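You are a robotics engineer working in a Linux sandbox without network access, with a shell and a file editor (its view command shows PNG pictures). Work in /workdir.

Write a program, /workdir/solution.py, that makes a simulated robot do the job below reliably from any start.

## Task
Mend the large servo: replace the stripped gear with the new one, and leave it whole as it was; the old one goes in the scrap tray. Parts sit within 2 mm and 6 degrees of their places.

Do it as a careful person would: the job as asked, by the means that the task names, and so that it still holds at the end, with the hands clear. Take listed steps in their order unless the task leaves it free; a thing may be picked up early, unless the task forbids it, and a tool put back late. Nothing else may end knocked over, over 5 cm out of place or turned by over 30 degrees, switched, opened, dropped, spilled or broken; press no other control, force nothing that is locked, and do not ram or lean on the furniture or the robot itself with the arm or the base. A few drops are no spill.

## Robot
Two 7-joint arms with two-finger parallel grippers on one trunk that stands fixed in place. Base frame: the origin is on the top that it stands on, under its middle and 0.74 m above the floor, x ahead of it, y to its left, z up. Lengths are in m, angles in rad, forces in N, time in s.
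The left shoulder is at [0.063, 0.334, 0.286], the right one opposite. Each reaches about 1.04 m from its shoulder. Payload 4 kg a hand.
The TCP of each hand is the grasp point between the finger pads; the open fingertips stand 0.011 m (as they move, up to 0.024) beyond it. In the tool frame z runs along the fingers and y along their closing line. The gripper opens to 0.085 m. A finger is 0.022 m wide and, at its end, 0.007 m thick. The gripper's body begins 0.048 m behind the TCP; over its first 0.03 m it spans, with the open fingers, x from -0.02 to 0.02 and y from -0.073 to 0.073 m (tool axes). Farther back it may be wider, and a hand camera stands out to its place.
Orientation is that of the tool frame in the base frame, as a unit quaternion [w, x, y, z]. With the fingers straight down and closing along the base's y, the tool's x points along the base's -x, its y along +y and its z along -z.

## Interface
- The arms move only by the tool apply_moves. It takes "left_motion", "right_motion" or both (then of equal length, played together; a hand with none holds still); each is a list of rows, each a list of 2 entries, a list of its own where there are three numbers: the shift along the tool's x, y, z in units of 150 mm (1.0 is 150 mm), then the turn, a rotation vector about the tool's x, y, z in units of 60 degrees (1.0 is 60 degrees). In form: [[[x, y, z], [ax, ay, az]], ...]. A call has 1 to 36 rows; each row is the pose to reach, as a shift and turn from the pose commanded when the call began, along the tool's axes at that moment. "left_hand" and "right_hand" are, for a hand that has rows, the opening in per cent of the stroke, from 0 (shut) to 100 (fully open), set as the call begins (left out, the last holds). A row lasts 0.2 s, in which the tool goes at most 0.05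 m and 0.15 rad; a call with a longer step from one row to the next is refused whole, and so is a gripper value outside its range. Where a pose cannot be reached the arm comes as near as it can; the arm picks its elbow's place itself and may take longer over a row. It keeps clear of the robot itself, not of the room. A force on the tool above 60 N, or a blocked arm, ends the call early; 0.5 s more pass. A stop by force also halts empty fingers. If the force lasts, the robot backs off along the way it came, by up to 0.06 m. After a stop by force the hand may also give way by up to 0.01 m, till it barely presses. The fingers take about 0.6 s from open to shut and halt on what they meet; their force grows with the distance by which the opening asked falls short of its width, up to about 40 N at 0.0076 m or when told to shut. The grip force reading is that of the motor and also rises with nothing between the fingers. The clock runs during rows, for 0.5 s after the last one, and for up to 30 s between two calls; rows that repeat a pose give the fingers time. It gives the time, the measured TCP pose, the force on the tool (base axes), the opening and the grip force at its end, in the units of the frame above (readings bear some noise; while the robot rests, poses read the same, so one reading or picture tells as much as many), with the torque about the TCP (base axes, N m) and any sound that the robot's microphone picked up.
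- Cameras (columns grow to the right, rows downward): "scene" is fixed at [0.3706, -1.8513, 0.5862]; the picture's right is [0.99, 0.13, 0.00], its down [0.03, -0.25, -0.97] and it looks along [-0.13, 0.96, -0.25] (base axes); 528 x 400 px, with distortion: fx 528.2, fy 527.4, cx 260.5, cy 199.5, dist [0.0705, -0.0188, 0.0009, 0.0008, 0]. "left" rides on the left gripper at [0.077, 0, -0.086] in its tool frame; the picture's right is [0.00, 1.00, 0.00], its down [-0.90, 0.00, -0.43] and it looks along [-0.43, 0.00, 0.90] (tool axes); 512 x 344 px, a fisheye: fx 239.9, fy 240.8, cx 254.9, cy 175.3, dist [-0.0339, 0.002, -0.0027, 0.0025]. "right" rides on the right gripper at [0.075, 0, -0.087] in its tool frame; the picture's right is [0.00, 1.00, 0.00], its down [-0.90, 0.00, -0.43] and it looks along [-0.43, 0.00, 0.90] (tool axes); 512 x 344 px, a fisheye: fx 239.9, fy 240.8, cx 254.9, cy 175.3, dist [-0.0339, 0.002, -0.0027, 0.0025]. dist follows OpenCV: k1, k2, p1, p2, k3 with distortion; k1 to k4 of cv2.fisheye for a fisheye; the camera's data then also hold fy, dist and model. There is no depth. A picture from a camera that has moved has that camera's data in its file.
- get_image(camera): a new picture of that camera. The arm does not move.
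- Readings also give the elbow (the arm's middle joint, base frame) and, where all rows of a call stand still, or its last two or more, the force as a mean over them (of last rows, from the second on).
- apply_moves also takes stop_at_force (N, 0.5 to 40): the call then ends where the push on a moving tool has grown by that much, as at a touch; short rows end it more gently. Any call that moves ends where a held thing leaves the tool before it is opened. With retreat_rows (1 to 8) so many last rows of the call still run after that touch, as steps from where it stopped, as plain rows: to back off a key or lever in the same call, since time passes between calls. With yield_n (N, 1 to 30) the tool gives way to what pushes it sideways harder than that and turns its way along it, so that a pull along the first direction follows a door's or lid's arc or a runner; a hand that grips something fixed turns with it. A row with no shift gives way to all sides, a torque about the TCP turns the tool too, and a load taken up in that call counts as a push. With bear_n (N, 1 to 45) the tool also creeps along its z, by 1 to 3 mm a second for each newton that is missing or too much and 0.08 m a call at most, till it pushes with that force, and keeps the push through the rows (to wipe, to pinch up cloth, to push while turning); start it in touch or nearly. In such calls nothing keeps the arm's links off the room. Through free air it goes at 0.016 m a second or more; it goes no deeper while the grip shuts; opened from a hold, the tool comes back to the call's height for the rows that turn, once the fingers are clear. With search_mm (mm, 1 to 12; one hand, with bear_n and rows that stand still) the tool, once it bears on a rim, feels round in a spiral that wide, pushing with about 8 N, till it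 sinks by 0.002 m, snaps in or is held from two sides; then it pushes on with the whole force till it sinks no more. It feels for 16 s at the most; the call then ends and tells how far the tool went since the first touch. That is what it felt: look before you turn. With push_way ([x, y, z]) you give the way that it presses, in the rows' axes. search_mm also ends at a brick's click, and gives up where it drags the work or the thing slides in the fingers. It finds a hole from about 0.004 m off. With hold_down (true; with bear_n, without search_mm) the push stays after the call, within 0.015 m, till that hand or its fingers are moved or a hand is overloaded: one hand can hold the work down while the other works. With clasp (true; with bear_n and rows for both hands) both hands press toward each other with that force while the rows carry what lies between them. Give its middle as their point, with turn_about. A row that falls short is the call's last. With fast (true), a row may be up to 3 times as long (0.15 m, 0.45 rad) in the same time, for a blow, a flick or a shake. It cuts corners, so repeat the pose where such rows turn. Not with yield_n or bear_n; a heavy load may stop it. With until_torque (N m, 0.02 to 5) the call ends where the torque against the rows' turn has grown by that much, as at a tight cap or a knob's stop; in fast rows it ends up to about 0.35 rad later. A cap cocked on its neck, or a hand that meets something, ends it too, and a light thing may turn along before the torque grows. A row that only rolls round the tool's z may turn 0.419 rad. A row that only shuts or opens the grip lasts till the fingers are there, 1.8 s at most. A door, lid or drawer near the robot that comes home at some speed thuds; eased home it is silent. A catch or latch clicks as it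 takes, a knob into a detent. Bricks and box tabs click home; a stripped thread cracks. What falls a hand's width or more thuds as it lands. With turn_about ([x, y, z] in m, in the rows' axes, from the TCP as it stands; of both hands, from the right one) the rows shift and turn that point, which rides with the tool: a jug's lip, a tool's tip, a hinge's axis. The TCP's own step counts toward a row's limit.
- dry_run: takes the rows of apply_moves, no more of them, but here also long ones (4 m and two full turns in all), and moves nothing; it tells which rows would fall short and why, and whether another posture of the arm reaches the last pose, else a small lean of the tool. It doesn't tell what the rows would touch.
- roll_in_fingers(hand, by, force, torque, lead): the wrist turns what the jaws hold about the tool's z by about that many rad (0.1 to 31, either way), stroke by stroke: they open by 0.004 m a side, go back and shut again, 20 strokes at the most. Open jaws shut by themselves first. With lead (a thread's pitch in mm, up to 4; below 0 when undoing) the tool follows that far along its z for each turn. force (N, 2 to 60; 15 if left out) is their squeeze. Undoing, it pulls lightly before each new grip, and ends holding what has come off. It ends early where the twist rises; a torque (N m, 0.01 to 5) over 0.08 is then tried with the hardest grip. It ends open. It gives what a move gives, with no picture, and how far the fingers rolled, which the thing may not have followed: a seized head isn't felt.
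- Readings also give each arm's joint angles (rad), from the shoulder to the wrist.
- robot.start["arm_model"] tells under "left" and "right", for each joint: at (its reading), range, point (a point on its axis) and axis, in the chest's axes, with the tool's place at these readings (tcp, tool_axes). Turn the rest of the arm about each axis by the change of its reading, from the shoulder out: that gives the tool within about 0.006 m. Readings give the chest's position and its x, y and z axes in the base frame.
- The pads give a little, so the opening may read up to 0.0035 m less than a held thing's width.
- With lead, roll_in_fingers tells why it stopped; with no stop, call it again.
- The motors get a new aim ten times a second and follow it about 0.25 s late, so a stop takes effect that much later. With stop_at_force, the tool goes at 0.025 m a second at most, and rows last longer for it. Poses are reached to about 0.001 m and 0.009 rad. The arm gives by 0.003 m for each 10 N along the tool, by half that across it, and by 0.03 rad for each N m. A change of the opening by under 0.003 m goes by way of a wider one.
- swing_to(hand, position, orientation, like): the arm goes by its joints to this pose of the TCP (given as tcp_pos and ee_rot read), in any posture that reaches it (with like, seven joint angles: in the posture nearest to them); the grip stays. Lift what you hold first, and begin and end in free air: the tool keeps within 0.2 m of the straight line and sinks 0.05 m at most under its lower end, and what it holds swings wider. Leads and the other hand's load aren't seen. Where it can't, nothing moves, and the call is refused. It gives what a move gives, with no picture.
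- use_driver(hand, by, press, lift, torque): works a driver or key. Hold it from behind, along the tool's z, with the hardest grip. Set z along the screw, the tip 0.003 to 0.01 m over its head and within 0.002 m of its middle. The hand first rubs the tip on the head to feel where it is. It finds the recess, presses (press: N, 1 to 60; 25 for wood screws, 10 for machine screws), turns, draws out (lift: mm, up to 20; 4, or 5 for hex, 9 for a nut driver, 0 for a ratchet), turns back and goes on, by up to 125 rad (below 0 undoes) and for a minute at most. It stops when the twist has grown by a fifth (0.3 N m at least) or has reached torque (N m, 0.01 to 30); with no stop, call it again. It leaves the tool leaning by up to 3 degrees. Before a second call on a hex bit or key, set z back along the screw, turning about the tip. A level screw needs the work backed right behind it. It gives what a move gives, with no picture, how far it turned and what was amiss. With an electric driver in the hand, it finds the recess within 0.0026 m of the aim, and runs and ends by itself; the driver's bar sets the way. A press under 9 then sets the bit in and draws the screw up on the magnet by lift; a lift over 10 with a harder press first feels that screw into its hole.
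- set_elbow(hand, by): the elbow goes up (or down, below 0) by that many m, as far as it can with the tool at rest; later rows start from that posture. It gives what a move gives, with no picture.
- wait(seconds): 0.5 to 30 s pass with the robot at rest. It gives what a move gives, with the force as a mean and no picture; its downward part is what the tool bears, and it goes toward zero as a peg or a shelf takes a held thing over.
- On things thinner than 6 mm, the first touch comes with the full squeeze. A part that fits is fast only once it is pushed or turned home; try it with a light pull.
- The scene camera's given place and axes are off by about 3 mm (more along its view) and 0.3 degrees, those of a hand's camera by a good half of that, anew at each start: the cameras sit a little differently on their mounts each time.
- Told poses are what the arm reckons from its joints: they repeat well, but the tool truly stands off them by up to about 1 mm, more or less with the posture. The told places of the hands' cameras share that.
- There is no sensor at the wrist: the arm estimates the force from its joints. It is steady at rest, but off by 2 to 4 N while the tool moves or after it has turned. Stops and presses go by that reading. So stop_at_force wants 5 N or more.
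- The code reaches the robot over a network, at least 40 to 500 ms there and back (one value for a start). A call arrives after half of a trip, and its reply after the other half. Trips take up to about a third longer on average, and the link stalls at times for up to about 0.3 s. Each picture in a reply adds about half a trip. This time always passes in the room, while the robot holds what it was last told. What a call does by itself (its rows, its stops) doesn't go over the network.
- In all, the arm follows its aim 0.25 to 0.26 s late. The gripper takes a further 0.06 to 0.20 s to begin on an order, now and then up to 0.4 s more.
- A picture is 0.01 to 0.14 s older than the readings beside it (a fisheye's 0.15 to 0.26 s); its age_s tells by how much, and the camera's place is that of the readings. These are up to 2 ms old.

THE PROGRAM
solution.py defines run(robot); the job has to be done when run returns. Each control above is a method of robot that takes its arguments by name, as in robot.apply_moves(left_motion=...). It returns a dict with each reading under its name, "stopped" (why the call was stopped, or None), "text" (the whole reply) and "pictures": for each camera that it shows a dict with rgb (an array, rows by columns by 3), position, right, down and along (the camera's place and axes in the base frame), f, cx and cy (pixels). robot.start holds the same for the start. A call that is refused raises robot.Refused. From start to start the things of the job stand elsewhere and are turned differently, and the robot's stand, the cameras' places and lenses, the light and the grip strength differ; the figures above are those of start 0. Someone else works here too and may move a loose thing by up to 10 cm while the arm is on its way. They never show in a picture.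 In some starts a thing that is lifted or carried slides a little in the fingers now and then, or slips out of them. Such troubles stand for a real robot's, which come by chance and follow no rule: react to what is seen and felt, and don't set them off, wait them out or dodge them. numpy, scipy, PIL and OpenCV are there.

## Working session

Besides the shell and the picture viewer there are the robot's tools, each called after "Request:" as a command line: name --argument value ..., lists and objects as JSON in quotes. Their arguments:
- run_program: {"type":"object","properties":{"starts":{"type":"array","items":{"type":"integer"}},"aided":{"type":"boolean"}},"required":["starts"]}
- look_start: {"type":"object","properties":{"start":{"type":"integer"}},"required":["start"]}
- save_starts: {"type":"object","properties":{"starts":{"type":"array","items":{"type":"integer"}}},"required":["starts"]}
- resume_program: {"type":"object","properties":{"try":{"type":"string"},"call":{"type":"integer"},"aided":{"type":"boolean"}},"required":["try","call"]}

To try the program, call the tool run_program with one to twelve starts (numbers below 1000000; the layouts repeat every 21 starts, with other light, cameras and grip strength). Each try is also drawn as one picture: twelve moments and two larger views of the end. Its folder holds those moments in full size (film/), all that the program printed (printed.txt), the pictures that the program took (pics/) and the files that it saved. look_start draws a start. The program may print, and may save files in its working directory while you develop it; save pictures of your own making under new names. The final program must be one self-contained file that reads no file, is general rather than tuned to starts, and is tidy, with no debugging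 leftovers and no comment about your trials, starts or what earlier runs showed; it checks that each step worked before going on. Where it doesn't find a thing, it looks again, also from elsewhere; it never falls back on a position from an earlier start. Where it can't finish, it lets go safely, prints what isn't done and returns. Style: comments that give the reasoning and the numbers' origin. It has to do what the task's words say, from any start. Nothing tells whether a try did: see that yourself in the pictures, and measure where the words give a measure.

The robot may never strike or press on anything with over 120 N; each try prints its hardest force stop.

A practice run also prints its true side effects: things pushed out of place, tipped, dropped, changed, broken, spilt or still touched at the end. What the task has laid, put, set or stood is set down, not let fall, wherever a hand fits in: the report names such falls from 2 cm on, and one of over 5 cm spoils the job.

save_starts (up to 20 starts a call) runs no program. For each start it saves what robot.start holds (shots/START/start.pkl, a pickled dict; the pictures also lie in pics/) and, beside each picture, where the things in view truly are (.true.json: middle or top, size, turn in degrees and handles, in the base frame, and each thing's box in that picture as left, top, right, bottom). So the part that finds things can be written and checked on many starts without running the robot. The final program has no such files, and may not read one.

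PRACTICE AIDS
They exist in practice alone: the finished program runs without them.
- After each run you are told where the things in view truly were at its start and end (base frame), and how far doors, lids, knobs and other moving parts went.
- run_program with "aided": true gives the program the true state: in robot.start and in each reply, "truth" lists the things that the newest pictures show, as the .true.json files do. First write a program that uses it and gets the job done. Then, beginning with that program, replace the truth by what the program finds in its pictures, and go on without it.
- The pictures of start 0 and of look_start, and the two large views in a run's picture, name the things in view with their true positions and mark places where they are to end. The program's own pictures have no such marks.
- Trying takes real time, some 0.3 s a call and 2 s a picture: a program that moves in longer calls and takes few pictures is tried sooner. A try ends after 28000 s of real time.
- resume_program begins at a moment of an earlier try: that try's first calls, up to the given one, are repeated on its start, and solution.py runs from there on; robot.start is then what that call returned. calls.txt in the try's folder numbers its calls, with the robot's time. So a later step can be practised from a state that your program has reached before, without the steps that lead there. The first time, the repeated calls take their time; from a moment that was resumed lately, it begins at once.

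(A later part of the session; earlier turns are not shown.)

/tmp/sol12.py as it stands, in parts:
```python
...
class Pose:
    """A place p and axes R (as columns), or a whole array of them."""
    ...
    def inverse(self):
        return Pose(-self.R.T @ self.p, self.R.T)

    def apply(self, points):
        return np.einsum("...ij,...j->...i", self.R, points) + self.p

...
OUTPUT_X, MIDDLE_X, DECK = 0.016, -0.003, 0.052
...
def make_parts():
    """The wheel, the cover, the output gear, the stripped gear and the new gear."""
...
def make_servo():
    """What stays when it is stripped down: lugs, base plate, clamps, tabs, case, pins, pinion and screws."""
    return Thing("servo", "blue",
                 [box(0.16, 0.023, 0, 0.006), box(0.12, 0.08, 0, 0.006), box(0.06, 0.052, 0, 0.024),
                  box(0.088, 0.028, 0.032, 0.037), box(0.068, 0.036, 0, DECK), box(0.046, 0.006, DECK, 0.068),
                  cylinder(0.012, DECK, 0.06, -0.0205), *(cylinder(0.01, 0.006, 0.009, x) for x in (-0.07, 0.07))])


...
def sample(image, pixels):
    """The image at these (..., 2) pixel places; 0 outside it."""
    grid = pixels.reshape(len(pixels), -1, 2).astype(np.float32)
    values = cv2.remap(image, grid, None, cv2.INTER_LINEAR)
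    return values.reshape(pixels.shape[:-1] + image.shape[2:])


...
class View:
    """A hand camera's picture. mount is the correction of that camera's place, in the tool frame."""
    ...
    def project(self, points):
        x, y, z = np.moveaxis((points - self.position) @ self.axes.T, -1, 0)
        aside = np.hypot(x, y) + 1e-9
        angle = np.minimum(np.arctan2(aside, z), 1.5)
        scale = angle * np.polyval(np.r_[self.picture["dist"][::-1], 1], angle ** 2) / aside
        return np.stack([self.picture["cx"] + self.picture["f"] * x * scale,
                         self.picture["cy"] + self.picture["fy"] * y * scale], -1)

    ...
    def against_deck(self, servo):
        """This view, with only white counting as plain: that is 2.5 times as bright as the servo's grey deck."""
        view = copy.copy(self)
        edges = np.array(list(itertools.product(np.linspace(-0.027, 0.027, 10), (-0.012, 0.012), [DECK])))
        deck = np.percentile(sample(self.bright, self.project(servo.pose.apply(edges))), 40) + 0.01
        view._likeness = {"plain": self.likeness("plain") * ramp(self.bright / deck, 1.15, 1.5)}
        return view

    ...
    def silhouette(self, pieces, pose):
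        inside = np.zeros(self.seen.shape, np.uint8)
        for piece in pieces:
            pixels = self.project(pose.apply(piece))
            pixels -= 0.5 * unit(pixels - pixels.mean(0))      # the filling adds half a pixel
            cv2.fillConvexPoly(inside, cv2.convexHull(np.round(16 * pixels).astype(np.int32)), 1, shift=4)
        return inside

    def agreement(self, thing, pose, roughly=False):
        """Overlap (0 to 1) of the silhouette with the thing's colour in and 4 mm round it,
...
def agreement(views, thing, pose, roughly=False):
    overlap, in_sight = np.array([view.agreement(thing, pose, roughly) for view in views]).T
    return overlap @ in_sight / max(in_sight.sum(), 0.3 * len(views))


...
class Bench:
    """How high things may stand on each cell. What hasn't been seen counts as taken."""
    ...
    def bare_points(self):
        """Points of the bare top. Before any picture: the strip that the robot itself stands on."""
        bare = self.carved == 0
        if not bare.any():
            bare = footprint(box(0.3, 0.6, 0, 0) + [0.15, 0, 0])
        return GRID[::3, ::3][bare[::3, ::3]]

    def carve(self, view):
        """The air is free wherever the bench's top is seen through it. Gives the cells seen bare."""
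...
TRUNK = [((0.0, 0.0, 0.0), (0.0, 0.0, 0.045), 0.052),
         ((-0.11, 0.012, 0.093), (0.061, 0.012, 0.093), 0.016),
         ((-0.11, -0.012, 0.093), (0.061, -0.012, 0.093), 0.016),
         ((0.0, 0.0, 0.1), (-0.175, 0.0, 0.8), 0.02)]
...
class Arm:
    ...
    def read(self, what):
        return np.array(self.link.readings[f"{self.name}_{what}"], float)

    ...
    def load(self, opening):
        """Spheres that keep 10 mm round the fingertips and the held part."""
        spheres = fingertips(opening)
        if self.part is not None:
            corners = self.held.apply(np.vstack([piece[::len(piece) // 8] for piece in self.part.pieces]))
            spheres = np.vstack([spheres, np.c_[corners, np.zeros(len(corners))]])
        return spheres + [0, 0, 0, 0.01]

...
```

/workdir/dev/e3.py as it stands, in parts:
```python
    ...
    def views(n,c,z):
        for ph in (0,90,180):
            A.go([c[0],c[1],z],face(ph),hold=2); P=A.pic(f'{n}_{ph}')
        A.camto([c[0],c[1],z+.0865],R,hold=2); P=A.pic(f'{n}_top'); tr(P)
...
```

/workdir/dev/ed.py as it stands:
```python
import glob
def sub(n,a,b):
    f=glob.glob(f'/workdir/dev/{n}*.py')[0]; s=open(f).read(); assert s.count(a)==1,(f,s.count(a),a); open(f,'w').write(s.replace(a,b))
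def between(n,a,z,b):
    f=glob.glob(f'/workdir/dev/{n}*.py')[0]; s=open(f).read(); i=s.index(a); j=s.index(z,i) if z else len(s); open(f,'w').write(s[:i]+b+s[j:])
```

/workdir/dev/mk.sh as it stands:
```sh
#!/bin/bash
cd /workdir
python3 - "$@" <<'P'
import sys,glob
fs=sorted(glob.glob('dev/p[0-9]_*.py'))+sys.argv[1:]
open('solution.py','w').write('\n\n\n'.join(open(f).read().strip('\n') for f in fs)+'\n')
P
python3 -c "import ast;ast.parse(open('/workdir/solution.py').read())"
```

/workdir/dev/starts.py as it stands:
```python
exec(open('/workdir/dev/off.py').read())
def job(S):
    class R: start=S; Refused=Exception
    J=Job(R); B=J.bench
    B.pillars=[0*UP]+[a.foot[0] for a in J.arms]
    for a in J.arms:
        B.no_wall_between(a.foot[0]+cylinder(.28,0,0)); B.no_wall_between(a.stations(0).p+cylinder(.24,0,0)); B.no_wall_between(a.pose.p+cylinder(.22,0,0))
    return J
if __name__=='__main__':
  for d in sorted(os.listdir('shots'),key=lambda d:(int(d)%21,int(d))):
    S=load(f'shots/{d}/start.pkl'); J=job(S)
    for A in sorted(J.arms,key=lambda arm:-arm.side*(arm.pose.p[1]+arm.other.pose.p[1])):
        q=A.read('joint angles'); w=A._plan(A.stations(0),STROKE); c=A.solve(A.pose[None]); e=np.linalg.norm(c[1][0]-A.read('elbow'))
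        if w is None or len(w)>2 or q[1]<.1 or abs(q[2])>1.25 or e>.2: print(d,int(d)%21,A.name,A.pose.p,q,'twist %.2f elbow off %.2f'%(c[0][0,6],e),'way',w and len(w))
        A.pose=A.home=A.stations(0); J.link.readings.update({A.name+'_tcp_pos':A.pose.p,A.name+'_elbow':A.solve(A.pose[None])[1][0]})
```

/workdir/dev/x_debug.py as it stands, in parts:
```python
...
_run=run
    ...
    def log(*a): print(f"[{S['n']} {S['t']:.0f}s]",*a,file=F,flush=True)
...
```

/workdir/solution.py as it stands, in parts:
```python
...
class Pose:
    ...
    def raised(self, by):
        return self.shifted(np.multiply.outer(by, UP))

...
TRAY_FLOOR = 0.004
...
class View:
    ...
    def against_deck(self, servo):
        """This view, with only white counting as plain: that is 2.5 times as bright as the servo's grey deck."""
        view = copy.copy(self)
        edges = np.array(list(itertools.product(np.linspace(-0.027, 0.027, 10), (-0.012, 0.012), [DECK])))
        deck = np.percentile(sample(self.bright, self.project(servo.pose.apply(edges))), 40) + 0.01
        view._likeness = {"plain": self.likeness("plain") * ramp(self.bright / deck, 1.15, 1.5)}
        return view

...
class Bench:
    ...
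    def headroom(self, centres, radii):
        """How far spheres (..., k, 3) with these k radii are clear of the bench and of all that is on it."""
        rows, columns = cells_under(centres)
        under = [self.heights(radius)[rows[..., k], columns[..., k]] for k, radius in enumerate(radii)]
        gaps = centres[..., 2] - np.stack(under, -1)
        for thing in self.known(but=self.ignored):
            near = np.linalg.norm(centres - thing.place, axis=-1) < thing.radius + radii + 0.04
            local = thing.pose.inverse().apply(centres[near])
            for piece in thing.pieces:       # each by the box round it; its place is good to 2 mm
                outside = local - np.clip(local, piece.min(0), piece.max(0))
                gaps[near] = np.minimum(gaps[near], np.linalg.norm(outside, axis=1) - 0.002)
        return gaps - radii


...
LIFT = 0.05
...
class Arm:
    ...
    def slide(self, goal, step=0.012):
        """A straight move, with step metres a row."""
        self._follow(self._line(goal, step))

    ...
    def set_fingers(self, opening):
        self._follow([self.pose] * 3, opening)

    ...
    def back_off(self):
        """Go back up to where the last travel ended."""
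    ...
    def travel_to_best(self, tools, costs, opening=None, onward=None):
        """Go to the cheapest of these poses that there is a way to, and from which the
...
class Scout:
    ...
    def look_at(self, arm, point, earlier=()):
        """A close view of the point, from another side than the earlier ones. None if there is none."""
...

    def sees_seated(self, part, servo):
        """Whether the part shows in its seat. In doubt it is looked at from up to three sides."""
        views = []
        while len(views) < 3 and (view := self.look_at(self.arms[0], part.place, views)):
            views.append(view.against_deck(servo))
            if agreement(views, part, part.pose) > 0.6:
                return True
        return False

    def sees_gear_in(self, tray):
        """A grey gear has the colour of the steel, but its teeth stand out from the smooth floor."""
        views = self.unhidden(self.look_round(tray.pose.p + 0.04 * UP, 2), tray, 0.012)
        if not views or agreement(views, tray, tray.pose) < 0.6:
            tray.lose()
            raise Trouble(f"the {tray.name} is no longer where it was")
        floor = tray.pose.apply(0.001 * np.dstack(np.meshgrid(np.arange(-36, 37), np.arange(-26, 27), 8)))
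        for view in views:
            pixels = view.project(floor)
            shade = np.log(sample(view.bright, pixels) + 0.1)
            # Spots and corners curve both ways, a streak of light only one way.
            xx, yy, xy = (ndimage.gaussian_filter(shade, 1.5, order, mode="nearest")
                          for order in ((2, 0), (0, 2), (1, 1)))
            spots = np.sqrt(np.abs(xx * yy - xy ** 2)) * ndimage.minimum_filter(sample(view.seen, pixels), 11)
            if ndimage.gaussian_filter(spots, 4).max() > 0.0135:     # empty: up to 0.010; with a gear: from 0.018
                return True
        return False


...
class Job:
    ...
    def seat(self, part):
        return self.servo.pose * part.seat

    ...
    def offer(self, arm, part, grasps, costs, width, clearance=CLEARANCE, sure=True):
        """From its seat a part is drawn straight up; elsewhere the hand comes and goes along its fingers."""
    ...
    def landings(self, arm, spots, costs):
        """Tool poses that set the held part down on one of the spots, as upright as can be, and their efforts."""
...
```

```bash
cd /workdir && cat > dev/seated.py <<'E'
import sys,glob; sys.argv=['x','x']
exec(open('/workdir/dev/tight.py').read())
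from multiprocessing import Pool
def one(f):
    V=load(f); out=[]
    servo=make_servo(); wheel,cover,output,stripped,new=make_parts()
    B=Bench([])
    for k,P in enumerate(V):
        po=P.get('poses') or {}
        near='servo' in po and np.linalg.norm(P['tcp']-po['servo'][0]-[0,0,.06])<0.15
        on=lambda n: n in po and po[n][0][2]>.04
        if k<6 or (near and not on('gear cover') and not on('output gear') and not P.get('part')):
            v=View(P,Pose(P['tcp'],P['R']),P['w'],P['mount'],B.bare_points(),TRUNK)
            if k<6: B.carve(v); continue
            servo.pose=Pose(*po['servo']); new.seated=True; pose=servo.pose*new.seat
            w=v.against_deck(servo)
            edges = np.array(list(itertools.product(np.linspace(-0.027, 0.027, 10), (-0.012, 0.012), [DECK])))
            deck = np.percentile(sample(v.bright, v.project(servo.pose.apply(edges))), 40) + 0.01
            ins=v.silhouette(new.pieces,pose)>0
            tr={t['name']:t for t in P.get('truth') or []}
            kind='new' if on('new gear') else 'old' if on('stripped gear') else 'empty'
            if kind=='new' and tr and not('new gear' in tr and abs(tr['new gear']['foot_top_z'][0]-.052)<.002): kind='notreally'
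            out.append((kind,agreement([w],new,pose),np.median(v.bright[ins])/deck,f.split('/')[1],k))
    return out
with Pool(4) as p: R=sum([one(f) for f in sorted(glob.glob('/workdir/runs/04*/views.pkl'))],[])
for kind in ('new','old','empty','notreally'):
    r=sorted([x for x in R if x[0]==kind],key=lambda x:x[1])
    if r: print(kind,len(r),np.percentile([x[1] for x in r],[0,5,50,95,100]).round(2).tolist(),np.percentile([x[2] for x in r],[0,5,50,95,100]).round(2).tolist(),r[0][3:],r[-1][3:])
E
time python3 dev/seated.py
```

```text
new 628 [0.0, 0.0, 0.78, 0.9, 0.93] [nan, nan, nan, nan, nan] ('workdir', 54) ('workdir', 100)
old 172 [0.0, 0.0, 0.3, 0.66, 0.83] [0.51, 0.77, 1.2, 1.51, 110.7] ('workdir', 34) ('workdir', 18)
empty 374 [0.0, 0.0, 0.02, 0.27, 0.64] [nan, nan, nan, nan, nan] ('workdir', 39) ('workdir', 52)
notreally 25 [0.0, 0.0, 0.01, 0.05, 0.07] [0.31, 0.61, 0.99, 1.25, 1.28] ('workdir', 80) ('workdir', 92)
numpy/_core/fromnumeric.py:3860: RuntimeWarning: Mean of empty slice.
  return _methods._mean(a, axis=axis, dtype=dtype,
numpy/_core/_methods.py:144: RuntimeWarning: invalid value encountered in divide
  ret = ret.dtype.type(ret / rcount)

real	0m55.970s
user	0m51.593s
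sys	0m3.811s
```

```bash
cd /workdir && python3 - <<'E'
s=open('dev/seated.py').read()
s=s.replace("            edges = np","            loc=v.tool.inverse().apply(pose.apply(new.middle))\n            if np.hypot(*loc[:2])>.02 or loc[2]>.14: continue\n            edges = np").replace("f.split('/')[1]","f.split('/')[3]")
open('dev/seated.py','w').write(s)
E
time python3 dev/seated.py
```

```text
new 174 [0.56, 0.76, 0.84, 0.9, 0.91] [1.49, 1.95, 2.4, 3.03, 3.38] ('046_start7040', 51) ('045_start7025', 63)
old 45 [0.09, 0.15, 0.5, 0.73, 0.83] [0.97, 1.1, 1.35, 1.55, 1.69] ('042_start7008', 54) ('047_start7060', 18)
empty 12 [0.0, 0.01, 0.05, 0.25, 0.36] [0.97, 0.97, 1.03, 1.22, 1.3] ('042_start6997', 48) ('045_start7016', 62)
notreally 13 [0.01, 0.01, 0.03, 0.06, 0.07] [0.92, 0.93, 0.98, 1.01, 1.02] ('040_start7013', 46) ('040_start7004', 92)
real	0m53.311s
user	0m49.827s
sys	0m3.679s
```

```bash
cd /workdir && python3 - <<'E'
exec(open('dev/ed.py').read())
s=open(glob.glob('dev/p6*.py')[0]).read()
if 'least = 0.46' not in s:
    between('p6','    def sees_seated','    def sees_gear_in','''    def sees_seated(self, part, servo):
        """Whether the part shows in its seat. In doubt it is looked at from up to three sides."""
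        # The white gear scores from 0.56 and its bare pin up to 0.36; the others from 0.82, beside their pin up to 0.57.
        views, least = [], 0.46 if part.colour == "plain" else 0.68
        while len(views) < 3 and (view := self.look_at(self.arms[0], part.place, views)):
            if agreement([view.against_deck(servo)], part, part.pose) > least:
                return True
            views.append(view)
        return False

''')
    sub('p3','"""This view, with only white counting as plain: that is 2.5 times as bright as the servo\'s grey deck."""',
        '"""This view, with only white counting as plain: it is 1.5 to 3.4 times as bright as the servo\'s grey deck."""')
    sub('p4','''            for piece in thing.pieces:       # each by the box round it; its place is good to 2 mm
                outside = local - np.clip(local, piece.min(0), piece.max(0))''','''            for solid in thing.solids:       # each by the box round it; its place is good to 2 mm
                outside = local - np.clip(local, solid.min(0), solid.max(0))''')
E
bash dev/mk.sh; awk 'length>120{print FILENAME": "FNR": "length}' solution.py; grep -n "def sees_seated" -A10 solution.py; grep -n "solids" solution.py
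```

```text
solution.py: 1387: 121
1385:    def sees_seated(self, part, servo):
1386-        """Whether the part shows in its seat. In doubt it is looked at from up to three sides."""
1387-        # The white gear scores from 0.56 and its bare pin up to 0.36; the others from 0.82, beside their pin up to 0.57.
1388-        views, least = [], 0.46 if part.colour == "plain" else 0.68
1389-        while len(views) < 3 and (view := self.look_at(self.arms[0], part.place, views)):
1390-            if agreement([view.against_deck(servo)], part, part.pose) > least:
1391-                return True
1392-            views.append(view)
1393-        return False
1394-
1395-    def sees_gear_in(self, tray):
159:        self.solids = pieces             # what a hand has to keep out of
232:    tray.solids = [box(0.1, 0.08, 0, TRAY_FLOOR - 0.002)]
234:        tray.solids += [box(0.006, 0.08, 0, 0.024) + [side * 0.047, 0, 0],
632:            for solid in thing.solids:       # each by the box round it; its place is good to 2 mm
```

```bash
cd /workdir && cat dev/p5*.py
```

```text
# ======================================================================
# The arms
# ======================================================================

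STROKE = 0.085                           # full opening
ROW_SHIFT, ROW_TURN = 0.150, np.pi / 3   # the units of a row
MOST_ROWS = 36
CAMERA_IN_TOOL = np.array([0.076, 0.0, -0.087])
SAFE_HEIGHT = TALLEST + 0.05             # with the TCP this high the hand clears everything
EASY_RADIUS = 0.36                       # from its foot; the upper arm then leans outward at that height
# Every part is taken and put straight from this far above: the cover's skirt then clears the
# shaft by 13 mm, and the camera sees the part past the fingertips.
LIFT = 0.05

# The trunk as capsules (end, end, radius), measured in the scene camera's pictures:
# its foot, the two long edges of the plate on it, and the mast that leans backward.
TRUNK = [((0.0, 0.0, 0.0), (0.0, 0.0, 0.045), 0.052),
         ((-0.11, 0.012, 0.093), (0.061, 0.012, 0.093), 0.016),
         ((-0.11, -0.012, 0.093), (0.061, -0.012, 0.093), 0.016),
         ((0.0, 0.0, 0.1), (-0.175, 0.0, 0.8), 0.02)]
SELF_MARGIN = 0.008                      # the arm model is good to 0.006 m


class Trouble(Exception):
    """A step didn't work; it can be tried again after a new look."""


class Missing(Trouble):
    """A thing wasn't found, though it was looked for from many places."""


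class Link:
    """The robot's controls. It keeps the newest readings and counts what the microphone hears:
    the cover and the wheel pop as they come loose, and snap as they become fast."""

    def __init__(self, robot):
        self.robot, self.readings = robot, dict(robot.start)
        self.pops = self.snaps = 0

    def call(self, control, **arguments):
        try:
            reply = getattr(self.robot, control)(**arguments)
        except self.robot.Refused as refusal:
            raise Trouble(f"{control} was refused ({refusal})")
        self.readings.update(reply)
        heard = "".join(line for line in reply["text"].split("\n") if line.startswith("heard"))
        self.pops += heard.count("pop")
        self.snaps += heard.count("snap")
        return reply


def finger_reach(opening):
    """How far the fingertips stand beyond the TCP: they swing on 57 mm links, from
    0.011 m when open to 0.024 m when nearly shut."""
    return min(0.024, np.sqrt(0.05715 ** 2 - (opening / 2 - 0.0049) ** 2) - 0.032)


def hand_spheres(opening):
    """Spheres (x, y, z, radius; tool frame) that cover the hand above its fingertips."""
    half, tip = opening / 2, finger_reach(opening)
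    spheres = [(0, 0, -0.075, 0.024), (0, 0, -0.135, 0.042),           # palm, body
               (0, 0, -0.18, 0.042), (0, 0, -0.225, 0.042), (0, 0, -0.27, 0.05),
               (0.083, 0, -0.098, 0.02), (0.055, 0, -0.115, 0.013),    # camera on its stalk
               (-0.04, 0, -0.103, 0.024)]                              # cable box
    for side in (-1, 1):
        spheres += [(0, side * (half + 0.005), tip - 0.036, 0.013),    # finger
                    (0, side * (half + 0.014), tip - 0.06, 0.02),      # knuckles
                    (0, side * 0.048, -0.07, 0.024),
                    (0.058, side * 0.026, -0.15, 0.024)]               # the wrist's sensor bar
    return np.array(spheres)


def fingertips(opening):
    """Spheres in the four corners of the fingertips."""
    half = opening / 2 + 0.0035
    return np.array(list(itertools.product((-0.008, 0.008), (-half, half), [finger_reach(opening) - 0.003], [0.003])))


def finger_sides(opening):
    """Spheres along the pads' edges, whose backs thicken from 7 mm at the end to 16 mm at 40 mm
    from it, and in the corners of the links, which stand out by 38 mm just above that."""
    spheres = [(x, radius, back, radius) for back, radius in ((0.011, 0.0045), (0.02, 0.006)) for x in (-0.006, 0.006)]
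    return np.array([(x, side * (opening / 2 + out), finger_reach(opening) - back, radius)
                     for x, out, back, radius in spheres + [(0, 0.025, 0.053, 0.015)] for side in (-1, 1)])


def likeness_of_poses(tools, pose):
    """1 for the same pose, falling to 0 at 5 cm or about 45 degrees from it."""
    return (ramp(np.linalg.norm(tools.p - pose.p, axis=1), 0.05, 0)
            * ramp(np.linalg.norm(tools.R - pose.R, axis=(1, 2)), 1.1, 0))


def roundabout_way(a, b, clear, trail):
    """Grow a tree of clear ways from each of two states (see Arm._state) till they meet."""
    def nearest(ways, state):
        gaps = np.linalg.norm(([way[-1] for way in ways] - state) * [1, 1, 1, 0.1, 0.2, 0.2], axis=1)
        return ways[np.argmin(gaps)], gaps.min()

    chance, trees = np.random.default_rng(0), ([[a]], [[b]])
    for corner in trail[::-1]:           # the way that the arm came by leads out of any nook
        if clear([trees[0][-1][-1], corner]):
            trees[0].append(trees[0][-1] + [corner])
    for own, other in [trees, trees[::-1]] * 400:
        aim = a + chance.random(6) * (b - a) + chance.normal(0, [0, 0.15, 0, 0.6, 0.15, 0.15])
        aim[[0, 2]] = chance.uniform([0.2, min(a[2], b[2], 0.2)], [0.6, SAFE_HEIGHT + 0.04])
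        way, gap = nearest(own, aim)
        way = way + [way[-1] + (aim - way[-1]) * min(1, chance.uniform(0.03, 0.12) / gap)]
        if clear(way[-2:]):
            own.append(way)
            rest, _ = nearest(other, way[-1])
            if clear([way[-1], rest[-1]]):
                way = way + rest[::-1] if own is trees[0] else rest + way[::-1]
                for corner in range(len(way) - 2, 0, -1):
                    if clear([way[corner - 1], way[corner + 1]]):
                        del way[corner]
                return way
    return None


class Arm:
    """One arm, always worked with its elbow up in the plane through base and wrist."""

    def __init__(self, link, name, bench):
        self.link, self.name, self.bench = link, name, bench
        self.other = None
        self.pose = self.measured        # the commanded pose, from which rows count
        self.hover = None                # where it came down from
        self.trail = []                  # the corners of its last ways
        self.home = None                 # where it waits while the other arm moves
        self.part, self.held = None, None    # what it holds, and that part's pose in the tool frame
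        self.sure = False                # whether that pose can be trusted
        self.choice, self.shunned = None, []     # the pose last chosen, and those that led to trouble
        self.mount = np.zeros(3)         # correction of the camera's told place
        model = link.readings["arm_model"][name]
        joints = np.array(model["point"]) + link.readings["chest position"]
        self.limits = np.array(model["range"])
        self.side = -model["axis"][0][2]         # +1 left, -1 right: they mirror each other
        self.shoulder = np.array([joints[0, 0], joints[0, 1], joints[1, 2]])
        self.foot = (self.shoulder * [1, 1, 0], self.shoulder, 0.05)
        self.upper = np.linalg.norm(joints[3] - joints[1])
        self.fore = np.linalg.norm(joints[5] - joints[3])
        self.hand = np.linalg.norm(np.subtract(model["tcp"], model["point"][5]))

    # ---- readings

    def read(self, what):
        return np.array(self.link.readings[f"{self.name}_{what}"], float)

    @property
    def measured(self):
        return Pose(self.read("tcp_pos"), Rotation.from_quat(np.roll(self.read("ee_rot"), -1)).as_matrix())

    @property
    def width(self):
        return float(np.clip(self.read("grip_width"), 0, STROKE))

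    def capsules(self):
        """This arm as the other one's obstacle: at home, where it will be when that one moves."""
        tool, elbow = self.measured, self.read("elbow")
        if self.home is not None and self.pose is not self.home:
            tool, elbow = self.home, self.solve(self.home[None])[1][0]
        wrist = tool.p - self.hand * tool.axis
        return [(self.foot[0], self.shoulder, 0.056), (self.shoulder, elbow, 0.06), (elbow, wrist, 0.06),
                (wrist, tool.p - 0.08 * tool.axis, 0.1)]

    def load(self, opening):
        """Spheres that keep 10 mm round the fingertips and the held part."""
        spheres = fingertips(opening)
        if self.part is not None:
            corners = self.held.apply(np.vstack([piece[::len(piece) // 8] for piece in self.part.pieces]))
            spheres = np.vstack([spheres, np.c_[corners, np.zeros(len(corners))]])
        return spheres + [0, 0, 0, 0.01]

    # ---- what can be reached, and without touching anything

    def solve(self, tools):
        """Joint angles, elbows and wrists for a row of tool poses."""
        wrist = tools.p - self.hand * tools.axis
        to = wrist - self.shoulder
        bearing = np.arctan2(to[:, 1], to[:, 0])
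        cosine = ((to ** 2).sum(1) - self.upper ** 2 - self.fore ** 2) / (2 * self.upper * self.fore)
        bend = np.arccos(np.clip(cosine, -1, 1))
        pitch = (np.arctan2(np.hypot(to[:, 0], to[:, 1]), to[:, 2])
                 - np.arctan2(self.fore * np.sin(bend), self.upper + self.fore * np.cos(bend)))
        elbow = self.shoulder + self.upper * (turn_z(bearing) @ turn_y(pitch))[:, :, 2]
        # What is left for the wrist is a z-y-z turn; its last joint reads 0 with the camera outward.
        rest = (turn_z(bearing) @ turn_y(pitch + bend)).transpose(0, 2, 1) @ tools.R @ turn_z(np.pi)
        roll = np.arctan2(rest[:, 1, 2], rest[:, 0, 2])
        rest = turn_z(-roll) @ rest
        nod, twist = np.arctan2(rest[:, 0, 2], rest[:, 2, 2]), np.arctan2(rest[:, 1, 0], rest[:, 1, 1])
        angles = np.stack([-self.side * bearing, pitch, 0 * bend, bend, self.side * roll, nod, self.side * twist], 1)
        return angles, elbow, wrist

    def slack(self, tools):
        """For a row of tool poses, how far (rad) all joints are from where they mustn't go."""
        angles = self.solve(tools)[0]
        # The elbow wanders a little by itself, so the rolling joints keep more in reserve.
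        reserve = np.array([0.3, 0.1, 0.0, 0.025, 0.3, 0.1, 0.3])
        to_ends = np.minimum(angles - self.limits[:, 0], self.limits[:, 1] - angles) - reserve
        # Where two joints line up (an upright upper arm, a stretched elbow, a straight wrist)
        # the arm may come out in another posture, so it keeps to one side of those places.
        _, pitch, _, bend, roll, nod, _ = angles.T
        wrist = np.maximum(nod * np.cos(roll) - 0.08, np.minimum(nod * np.abs(np.sin(roll)) - 0.5, 2 - np.abs(roll)))
        return np.c_[to_ends, pitch - 0.04, bend - 0.3, wrist].min(1)

    def clearance(self, tools, opening, load):
        """For a row of tool poses, the least gap (m) between this arm, with its load, and anything else."""
        _, elbow, wrist = self.solve(tools)
        spheres = np.vstack([hand_spheres(opening), load])
        hand = tools[:, None].apply(spheres[:, :3])
        share = np.linspace(0, 1, 7)[None, :, None]
        forearm = wrist[:, None] + share * (elbow - wrist)[:, None]
        upper_arm = elbow[:, None] + share[:, :4] * (self.shoulder - elbow)[:, None]
        centres, radii = np.concatenate([hand, forearm, upper_arm], 1), np.r_[spheres[:, 3], np.full(11, 0.052)]
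        gaps = [distance_to_segment(centres, a, b) - radii - radius for a, b, radius in TRUNK + self.other.capsules()]
        gaps.append(distance_to_segment(hand, *self.foot[:2]) - spheres[:, 3] - 0.055)
        return np.minimum(np.hstack(gaps).min(1) - SELF_MARGIN, self.bench.headroom(centres, radii).min(1))

    def room(self, tools, opening, load=np.zeros((0, 4))):
        """The clearance, or -1 where a pose can't be reached."""
        return np.where(self.slack(tools) > 0, self.clearance(tools, opening, load), -1.0)

    def effort(self, tools, opening, way=UP, tips_fit=False):
        """How awkward it is to come to each of these poses from LIFT along the way; inf where it can't be done.

        tips_fit: the fingertips' room is known otherwise (the models are too coarse within the servo or the tray).
        """
        room = np.min([self.room(tools.shifted(back * way), opening) for back in (0, LIFT / 2, LIFT)], 0)
        tips = np.vstack([fingertips(opening), finger_sides(opening)])
        free = tips_fit | (self.bench.headroom(tools[:, None].apply(tips[:, :3]), tips[:, 3]).min(1) > 0)
        angles = self.solve(tools)[0]
        cost = (4 * (np.pi - tools.tilt) + 2 * ramp(room, 0.015, 0) + ramp(np.abs(angles[:, 6]), 1.6, 2.8)
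                + ramp(angles[:, 3], self.limits[3, 1] - 0.12, self.limits[3, 1]))
        if not tips_fit:
            # The map is blank close round a part, so each corner of the fingertips prefers to have
            # bare bench all round it. That turns the closing line along whatever the part lies against.
            corners = box(0.022, opening + 0.007, 0, finger_reach(opening) - 0.003)[1::2]
            across = np.linspace(-CELL, CELL, 5)
            beside = tools[:, None, None].apply(corners[:, None] + list(itertools.product(across, across, [0])))
            cost += 8 * (self.bench.carved[cells_under(beside)] > beside[..., 2]).mean(2).max(1)
        return np.where(free & (room > 0), cost, np.inf)

    def distance(self, tools):
        """How far these poses are from the present one, in m; a radian of twist counts as 0.1 m."""
        twist = self.solve(tools)[0][:, 6] - self.solve(self.pose[None])[0][0, 6]
        return np.linalg.norm(tools.p - self.pose.p, axis=1) + 0.1 * np.abs(twist)

    # ---- ways through free air

    def _state(self, pose, near=0.0):
        """A pose as (radius, arc round the arm's foot, z, twist, tilt about x, tilt about y).

        A straight line in these numbers swings round the foot. The twist counts from the arm's
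        own bearing, so it never winds the wrist past its end either.
        """
        tilt = tip_over(-pose.axis)
        level = Pose(pose.p, turn(-tilt) @ pose.R)
        x, y, z = pose.p - self.foot[0]
        to = pose.p - self.hand * pose.axis - self.shoulder
        twist = near + wrap(level.yaw - np.arctan2(to[1], to[0]) - near)
        return np.r_[np.hypot(x, y), EASY_RADIUS * np.arctan2(y, x), z, twist, tilt[:2]]

    def _poses(self, states):
        radius, arc, z, twist = states[:, :4].T
        places = Pose(self.foot[0], turn_z(arc / EASY_RADIUS)).apply(np.c_[radius, 0 * z, z])
        tilt = turn(np.c_[states[:, 4:], 0 * z])
        to = places + self.hand * tilt[:, :, 2] - self.shoulder
        return Pose(places, tilt @ turn_z(twist + np.arctan2(to[:, 1], to[:, 0])) @ FINGERS_DOWN)

    def _along(self, corners, shift, angle):
        """Poses along straight lines between states, in steps of this shift and angle at most."""
        states = [corners[0]]
        for a, b in zip(corners, corners[1:]):
            eighths = self._poses(np.linspace(a, b, 9))
            length = 8 * np.linalg.norm(np.diff(eighths.p, axis=0), axis=1).max()
            swing = 8 * np.linalg.norm(turn_of(eighths.R[1:] @ eighths.R[:-1].transpose(0, 2, 1)), axis=1).max()
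            count = int(np.ceil(round(max(length / shift, swing / angle), 3)))
            states.extend(np.linspace(a, b, count + 1)[1:])
        return self._poses(np.array(states[1:] or states))

    def _plan(self, goal, opening):
        """A clear way, as its corners: straight, else up, across and down, else any. None if there is none."""
        a, b = self._state(self.pose, -self.side * self.read("joint angles")[6]), self._state(goal)
        load = self.load(opening)
        ends = [(end, self.clearance(end[None], opening, load)[0] - 0.002) for end in (self.pose, goal)]
        first_slack = min(self.slack(self.pose[None])[0] - 0.01, 0)
        if abs(a[3]) > np.pi:            # with its elbow aside, the arm may start with over half a turn to unwind
            first_slack = min(first_slack, self.slack(self._poses(np.r_[a[:3], np.pi, a[4:]][None]))[0] - 0.01)

        def clear(way):
            """Where an end itself is tight, the way may be as tight straight over it; and
            within 3 cm of it, it may use up as much of the load's margin."""
            tools, need = self._along(way, 0.012, 0.12), 0.0
            for end, gap in ends:
                near = np.linalg.norm(tools.p - end.p, axis=1) < 0.03
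                need = np.minimum(need, np.where(apart(tools, end) < 0.005, gap, near * max(gap, -0.01)))
            return ((self.slack(tools) >= first_slack * (apart(tools, self.pose) < 0.15)).all()
                    and (self.clearance(tools, opening, load) >= need).all())

        heights = max(a[2], b[2]) + np.array([0, 0.03, 0.07, 0.12])
        ways = [[a, b]] + [[a, np.r_[a[:2], z, a[3:]], np.r_[b[:2], z, b[3:]], b] for z in heights]
        low, high = sorted((a, b), key=lambda end: end[2])
        if low[2] < TALLEST < high[2]:   # the map misses overhangs, so it is best to cross above them all
            ways[:0] = [[a, np.r_[max(low[0], EASY_RADIUS), arc, high[2], low[3], 0, 0], b]
                        for arc in (low[1], 0.75 * low[1] + 0.25 * high[1])]
        return next(filter(clear, ways), None) or roundabout_way(a, b, clear, self.trail)

    # ---- moving

    def _rows(self, poses):
        steps = [self.pose.inverse() * pose for pose in poses]
        return [[(step.p / ROW_SHIFT).tolist(), (turn_of(step.R) / ROW_TURN).tolist()] for step in steps]

    def _play(self, poses, opening=None, **options):
        """One call of apply_moves through these poses. Gives the reason if something stopped it."""
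        options[f"{self.name}_motion"] = self._rows(poses)
        if opening is not None:
            options[f"{self.name}_hand"] = float(np.clip(100 * opening / STROKE, 0, 100))
        reply = self.link.call("apply_moves", **options)
        stop = reply["stopped"] or ""
        short = "out of reach" in reply["text"]
        if "on the row's line" in stop:
            way = unit(poses[-1].p - self.pose.p)
            self.pose = Pose(self.pose.p + way * (way @ (self.measured.p - self.pose.p)), poses[-1].R)
        else:
            self.pose = self.measured if stop or short else poses[-1]
        # The thinnest things ever held are a gear's disc and the shaft's tip, at 6 mm; a bare pin has 3 mm.
        if self.part is not None and self.width < 0.0045:
            part, self.part = self.part, None
            part.last_pose = self.measured * self.held
            raise Trouble(f"the {part.name} slipped out of the fingers")
        if short:
            raise Trouble("the arm fell short of a pose")
        return stop

    def _follow(self, poses, opening=None):
        if stop := self._play(poses, opening):
            raise Trouble(f"a move was cut short ({stop})")

    def _mind_elbow(self):
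        """On a long way the elbow drifts aside, where it could meet a wall."""
        if np.linalg.norm(self.read("elbow") - self.solve(self.pose[None])[1][0]) > 0.09:
            self.link.call("set_elbow", hand=self.name, by=0.2)

    def _line(self, goal, step):
        shift, swing = goal.p - self.pose.p, turn_of(goal.R @ self.pose.R.T)
        count = int(np.clip(np.ceil(max(np.linalg.norm(shift) / step, np.linalg.norm(swing) / 0.1)), 1, MOST_ROWS))
        return [Pose(self.pose.p + shift * k / count, turn(swing * k / count) @ self.pose.R)
                for k in range(1, count + 1)]

    def slide(self, goal, step=0.012):
        """A straight move, with step metres a row."""
        self._follow(self._line(goal, step))

    def feel(self, depth, force=6.0, step=0.002, way=UP):
        """Go this far down the way, or till a touch. True if it touched."""
        return bool(self._play(self._line(self.pose.shifted(-depth * way), step), stop_at_force=force))

    def search(self):
        """Feel round for the hole, pressing downward."""
        if not self._play([self.pose] * 5, bear_n=10, search_mm=4, push_way=(self.pose.R.T @ -UP).tolist()):
            self.pose = self.measured.raised(-0.003)     # it still presses, and gives 3 mm for these 10 N

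    def set_fingers(self, opening):
        self._follow([self.pose] * 3, opening)

    def travel(self, goal, opening=None):
        """Go through free air, once the other arm is at home. False if there is no clear way."""
        way = self._plan(goal, max(self.width, opening or 0.0))
        if way is None:
            return False
        if goal is not self.home:
            self.other.go_home()
        # A part is carried at 0.1 m/s, an empty hand goes at nearly the rows' limit.
        # Two still rows let it settle, as a picture may be a quarter of a second old.
        self.hover, self.trail = None, self.trail[-20:] + way[:-1]
        poses = list(self._along(way, 0.04 if self.part is None else 0.02, 0.135))
        opening = opening if abs((opening or 0) - self.width) > 0.003 else None
        while len(poses) > 15:
            self._follow(poses[:11], opening)
            self._mind_elbow()
            poses, opening = poses[11:], None
        self._follow(poses + [goal] * 2, opening)
        # An earlier stop may have left the commanded pose some mm from where the tool came to rest.
        # In free air, where poses are reached to 1 mm and 0.009 rad, that shows and is put right.
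        miss = goal.inverse() * self.measured
        if np.linalg.norm(miss.p) > 0.0013 or np.linalg.norm(turn_of(miss.R)) > 0.015:
            self.pose = self.measured
            self._follow([goal] * 2)
        self._mind_elbow()
        self.hover = goal
        return True

    def back_off(self):
        """Go back up to where the last travel ended."""
        if self.hover is None or self.pose is self.hover:
            return
        if self.part is not None and self.part.snaps and self.pose.p[2] > DECK:
            # The shaft comes along with the wheel for 5 mm, till its gear meets the cover. A jerk
            # there would loosen the cover too, so what snaps is drawn off at 4 mm/s.
            self.slide(self.pose.raised(0.011), 0.0008)
        self.slide(self.hover, 0.012 if self.part is None else 0.005)
        self.hover = None

    def refuses(self, pose):
        """Close by its own body, the robot knows better than the model what it can't reach."""
        reply = self.link.call("dry_run", **{f"{self.name}_motion": self._rows([pose])})
        return "no clear posture reaches" in reply["text"]

    def travel_to_best(self, tools, costs, opening=None, onward=None):
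        """Go to the cheapest of these poses that there is a way to, and from which the
        onward pose can be reached. Gives its index, or None."""
        costs = costs + 2 * self.distance(tools) + self.dislike(tools)
        patience = 40
        while patience > 0 and np.isfinite(costs.min()):
            index = np.argmin(costs)
            self.choice = tools[index]
            self.other.go_home()
            if onward is not None and self.refuses(onward[index]):
                patience -= 1
            elif self.travel(tools[index], opening):
                return index
            else:
                patience -= 8            # a search for a way that isn't there takes seconds
            costs += 2 * likeness_of_poses(tools, tools[index])
            costs[index] = np.inf
        return None

    def dislike(self, tools):
        return sum(4 * likeness_of_poses(tools, pose) for pose in self.shunned)

    def shun_last_choice(self):
        """After trouble, so that the same thing isn't simply done again."""
        if self.choice is not None:
            self.shunned.append(self.choice)
        self.choice = None

    def stations(self, bearings):
        """Poses high over the bench, with the camera outward; bearings above 0 are to the arm's own side."""
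        yaws = self.side * np.radians(bearings)
        return Pose(self.foot[0] + EASY_RADIUS * turn_z(yaws)[..., 0] + SAFE_HEIGHT * UP, tool_down(yaws))

    def take_station(self):
        """From wherever it starts to the station straight ahead, in the posture that solve() assumes.
        False if there is no clear way."""
        station, too_low = self.stations(0), TALLEST + finger_reach(STROKE) + 0.015 - self.pose.p[2]
        if too_low > 0.001:
            self.slide(self.pose.raised(too_low))
        if not self.travel(station, STROKE):
            return False
        if self.read("joint angles")[1] < 0:
            # The shoulder is flipped over, which costs reach and which no rows undo.
            # A swing by the joints does; it may sink by 0.05 m.
            high = station.raised(0.04)
            self.slide(high)
            with contextlib.suppress(Trouble):       # refused: it works on with the reach that it has
                self.link.call("swing_to", hand=self.name, position=high.p.tolist(),
                               orientation=self.read("ee_rot").tolist(), like=self.solve(high[None])[0][0].tolist())
                self.pose = self.measured
            self.travel(station)
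        return True

    def choose_home(self):
        """As far round to its own side as the room has been seen to be free, with 3 cm to spare."""
        stations = self.stations(np.arange(75, -1, -15))
        roomy = self.room(stations, STROKE, hand_spheres(STROKE)[:8] + [0, 0, 0, 0.03]) > 0
        self.home = stations[np.argmax(roomy)] if roomy.any() else self.pose

    def go_home(self):
        if self.home is not None and self.pose is not self.home and not self.travel(self.home):
            raise Trouble(f"the {self.name} arm finds no way out")
```

```bash
cd /workdir && python3 - <<'E'
exec(open('dev/ed.py').read())
sub('p6',"""        # The white gear scores from 0.56 and its bare pin up to 0.36; the others from 0.82, beside their pin up to 0.57.
""","""        # The white gear scores from 0.56, its bare pin up to 0.36; the others from 0.82, beside their pin up to 0.57.
""")
E
bash dev/mk.sh; awk 'length>120{print FILENAME": "FNR": "length}' solution.py; time python3 dev/fake.py $(seq 0 20) 2>&1 | tail -25; cat dev/x_drop.py
```

```text
0(0) OK 346s cpu 20 pics 38 carries 9 Done 
1(1) OK 286s cpu 11 pics 31 carries 8 Done 
2(2) OK 287s cpu 13 pics 33 carries 8 Done 
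3(3) OK 316s cpu 15 pics 33 carries 9 Done 
4(4) OK 277s cpu 12 pics 31 carries 8 Done 
5(5) OK 314s cpu 13 pics 31 carries 8 Done 
6(6) OK 299s cpu 13 pics 33 carries 8 Done 
7(7) OK 352s cpu 13 pics 31 carries 8 Done 
8(8) OK 274s cpu 12 pics 31 carries 8 Done 
9(9) OK 267s cpu 13 pics 31 carries 8 Done 
10(10) OK 265s cpu 13 pics 32 carries 8 Done 
11(11) OK 314s cpu 24 pics 36 carries 9 Done 
12(12) OK 324s cpu 24 pics 38 carries 9 Done 
13(13) OK 268s cpu 14 pics 32 carries 8 Done 
14(14) OK 278s cpu 16 pics 31 carries 8 Done 
15(15) OK 319s cpu 14 pics 33 carries 8 Done 
16(16) OK 298s cpu 13 pics 31 carries 8 Done 
17(17) OK 280s cpu 20 pics 32 carries 9 Done 
18(18) OK 293s cpu 18 pics 32 carries 9 Done 
19(19) OK 274s cpu 13 pics 31 carries 8 Done 
20(20) OK 283s cpu 13 pics 32 carries 8 Done 
def _test(robot):
    # test build only: let go of the part once per step, somewhere on its way
    rng=np.random.default_rng(int(robot.start['pictures']['left']['rgb'].sum()))
    St=dict(armed=False)
    pers=Job.persist; fol=Arm._follow
    def persist(s,step,*p):
        St['armed']=bool(p); return pers(s,step,*p)
    def follow(s,poses,opening=None):
        if St['armed'] and s.part is not None and _sys._getframe(1).f_code.co_name=='travel' and len(poses)>3:
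            St['armed']=False
            k=int(np.clip(rng.uniform(-.1,1.1)*(len(poses)-2),0,len(poses)-2))
            if s.part.name=='stripped gear': k//=2
            if k: fol(s,poses[:k])
            part,s.part=s.part,None; log('DROP',part.name,k,len(poses),(s.measured*s.held).p*1000)
            fol(s,poses[k:k+3],s.width+.008); s.part=part
            s.set_fingers(0)
        return fol(s,poses,opening)
    Job.persist=persist; Arm._follow=follow
    _run(robot)
real	2m42.816s
user	5m13.413s
sys	0m5.340s
```

```bash
cd /workdir && cp solution.py keep/v12.py && mkdir -p keep/v12_src && cp dev/p[0-9]_*.py keep/v12_src/ && cat > dev/x_tray.py <<'E'
def _test(robot):
    # test build only: one coloured part is let go a little above the tray on its way back to the servo
    rng=np.random.default_rng(int(robot.start['pictures']['left']['rgb'].sum()))
    St=dict(todo=[rng.choice(['output gear','output gear','drive wheel','new gear'])])
    pick=Job.pick
    def p(s,part,offer):
        r=pick(s,part,offer)
        if r and part.name in St['todo'] and _sys._getframe(1).f_code.co_name=='mount':
            St['todo'].remove(part.name); arm=offer.arm
            spot=s.tray.pose.apply(np.array([[rng.choice([-1,1])*rng.uniform(.015,.025),rng.uniform(-.01,.01),TRAY_FLOOR]]))
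            tools,eff=s.landings(arm,spot,np.zeros(1))
            if arm.travel_to_best(tools.raised(LIFT),eff) is not None:
                arm.slide(arm.pose.raised(-LIFT+.015))
                arm.part=None; log('DROP',part.name,(arm.measured*arm.held).p*1000)
                arm.set_fingers(arm.width+.008); arm.back_off(); arm.part=part; arm.set_fingers(0)
        return r
    Job.pick=p
    _run(robot)
E
bash dev/mk.sh dev/x_debug.py dev/x_tray.py && wc -l solution.py
```

```text
2014 solution.py
```

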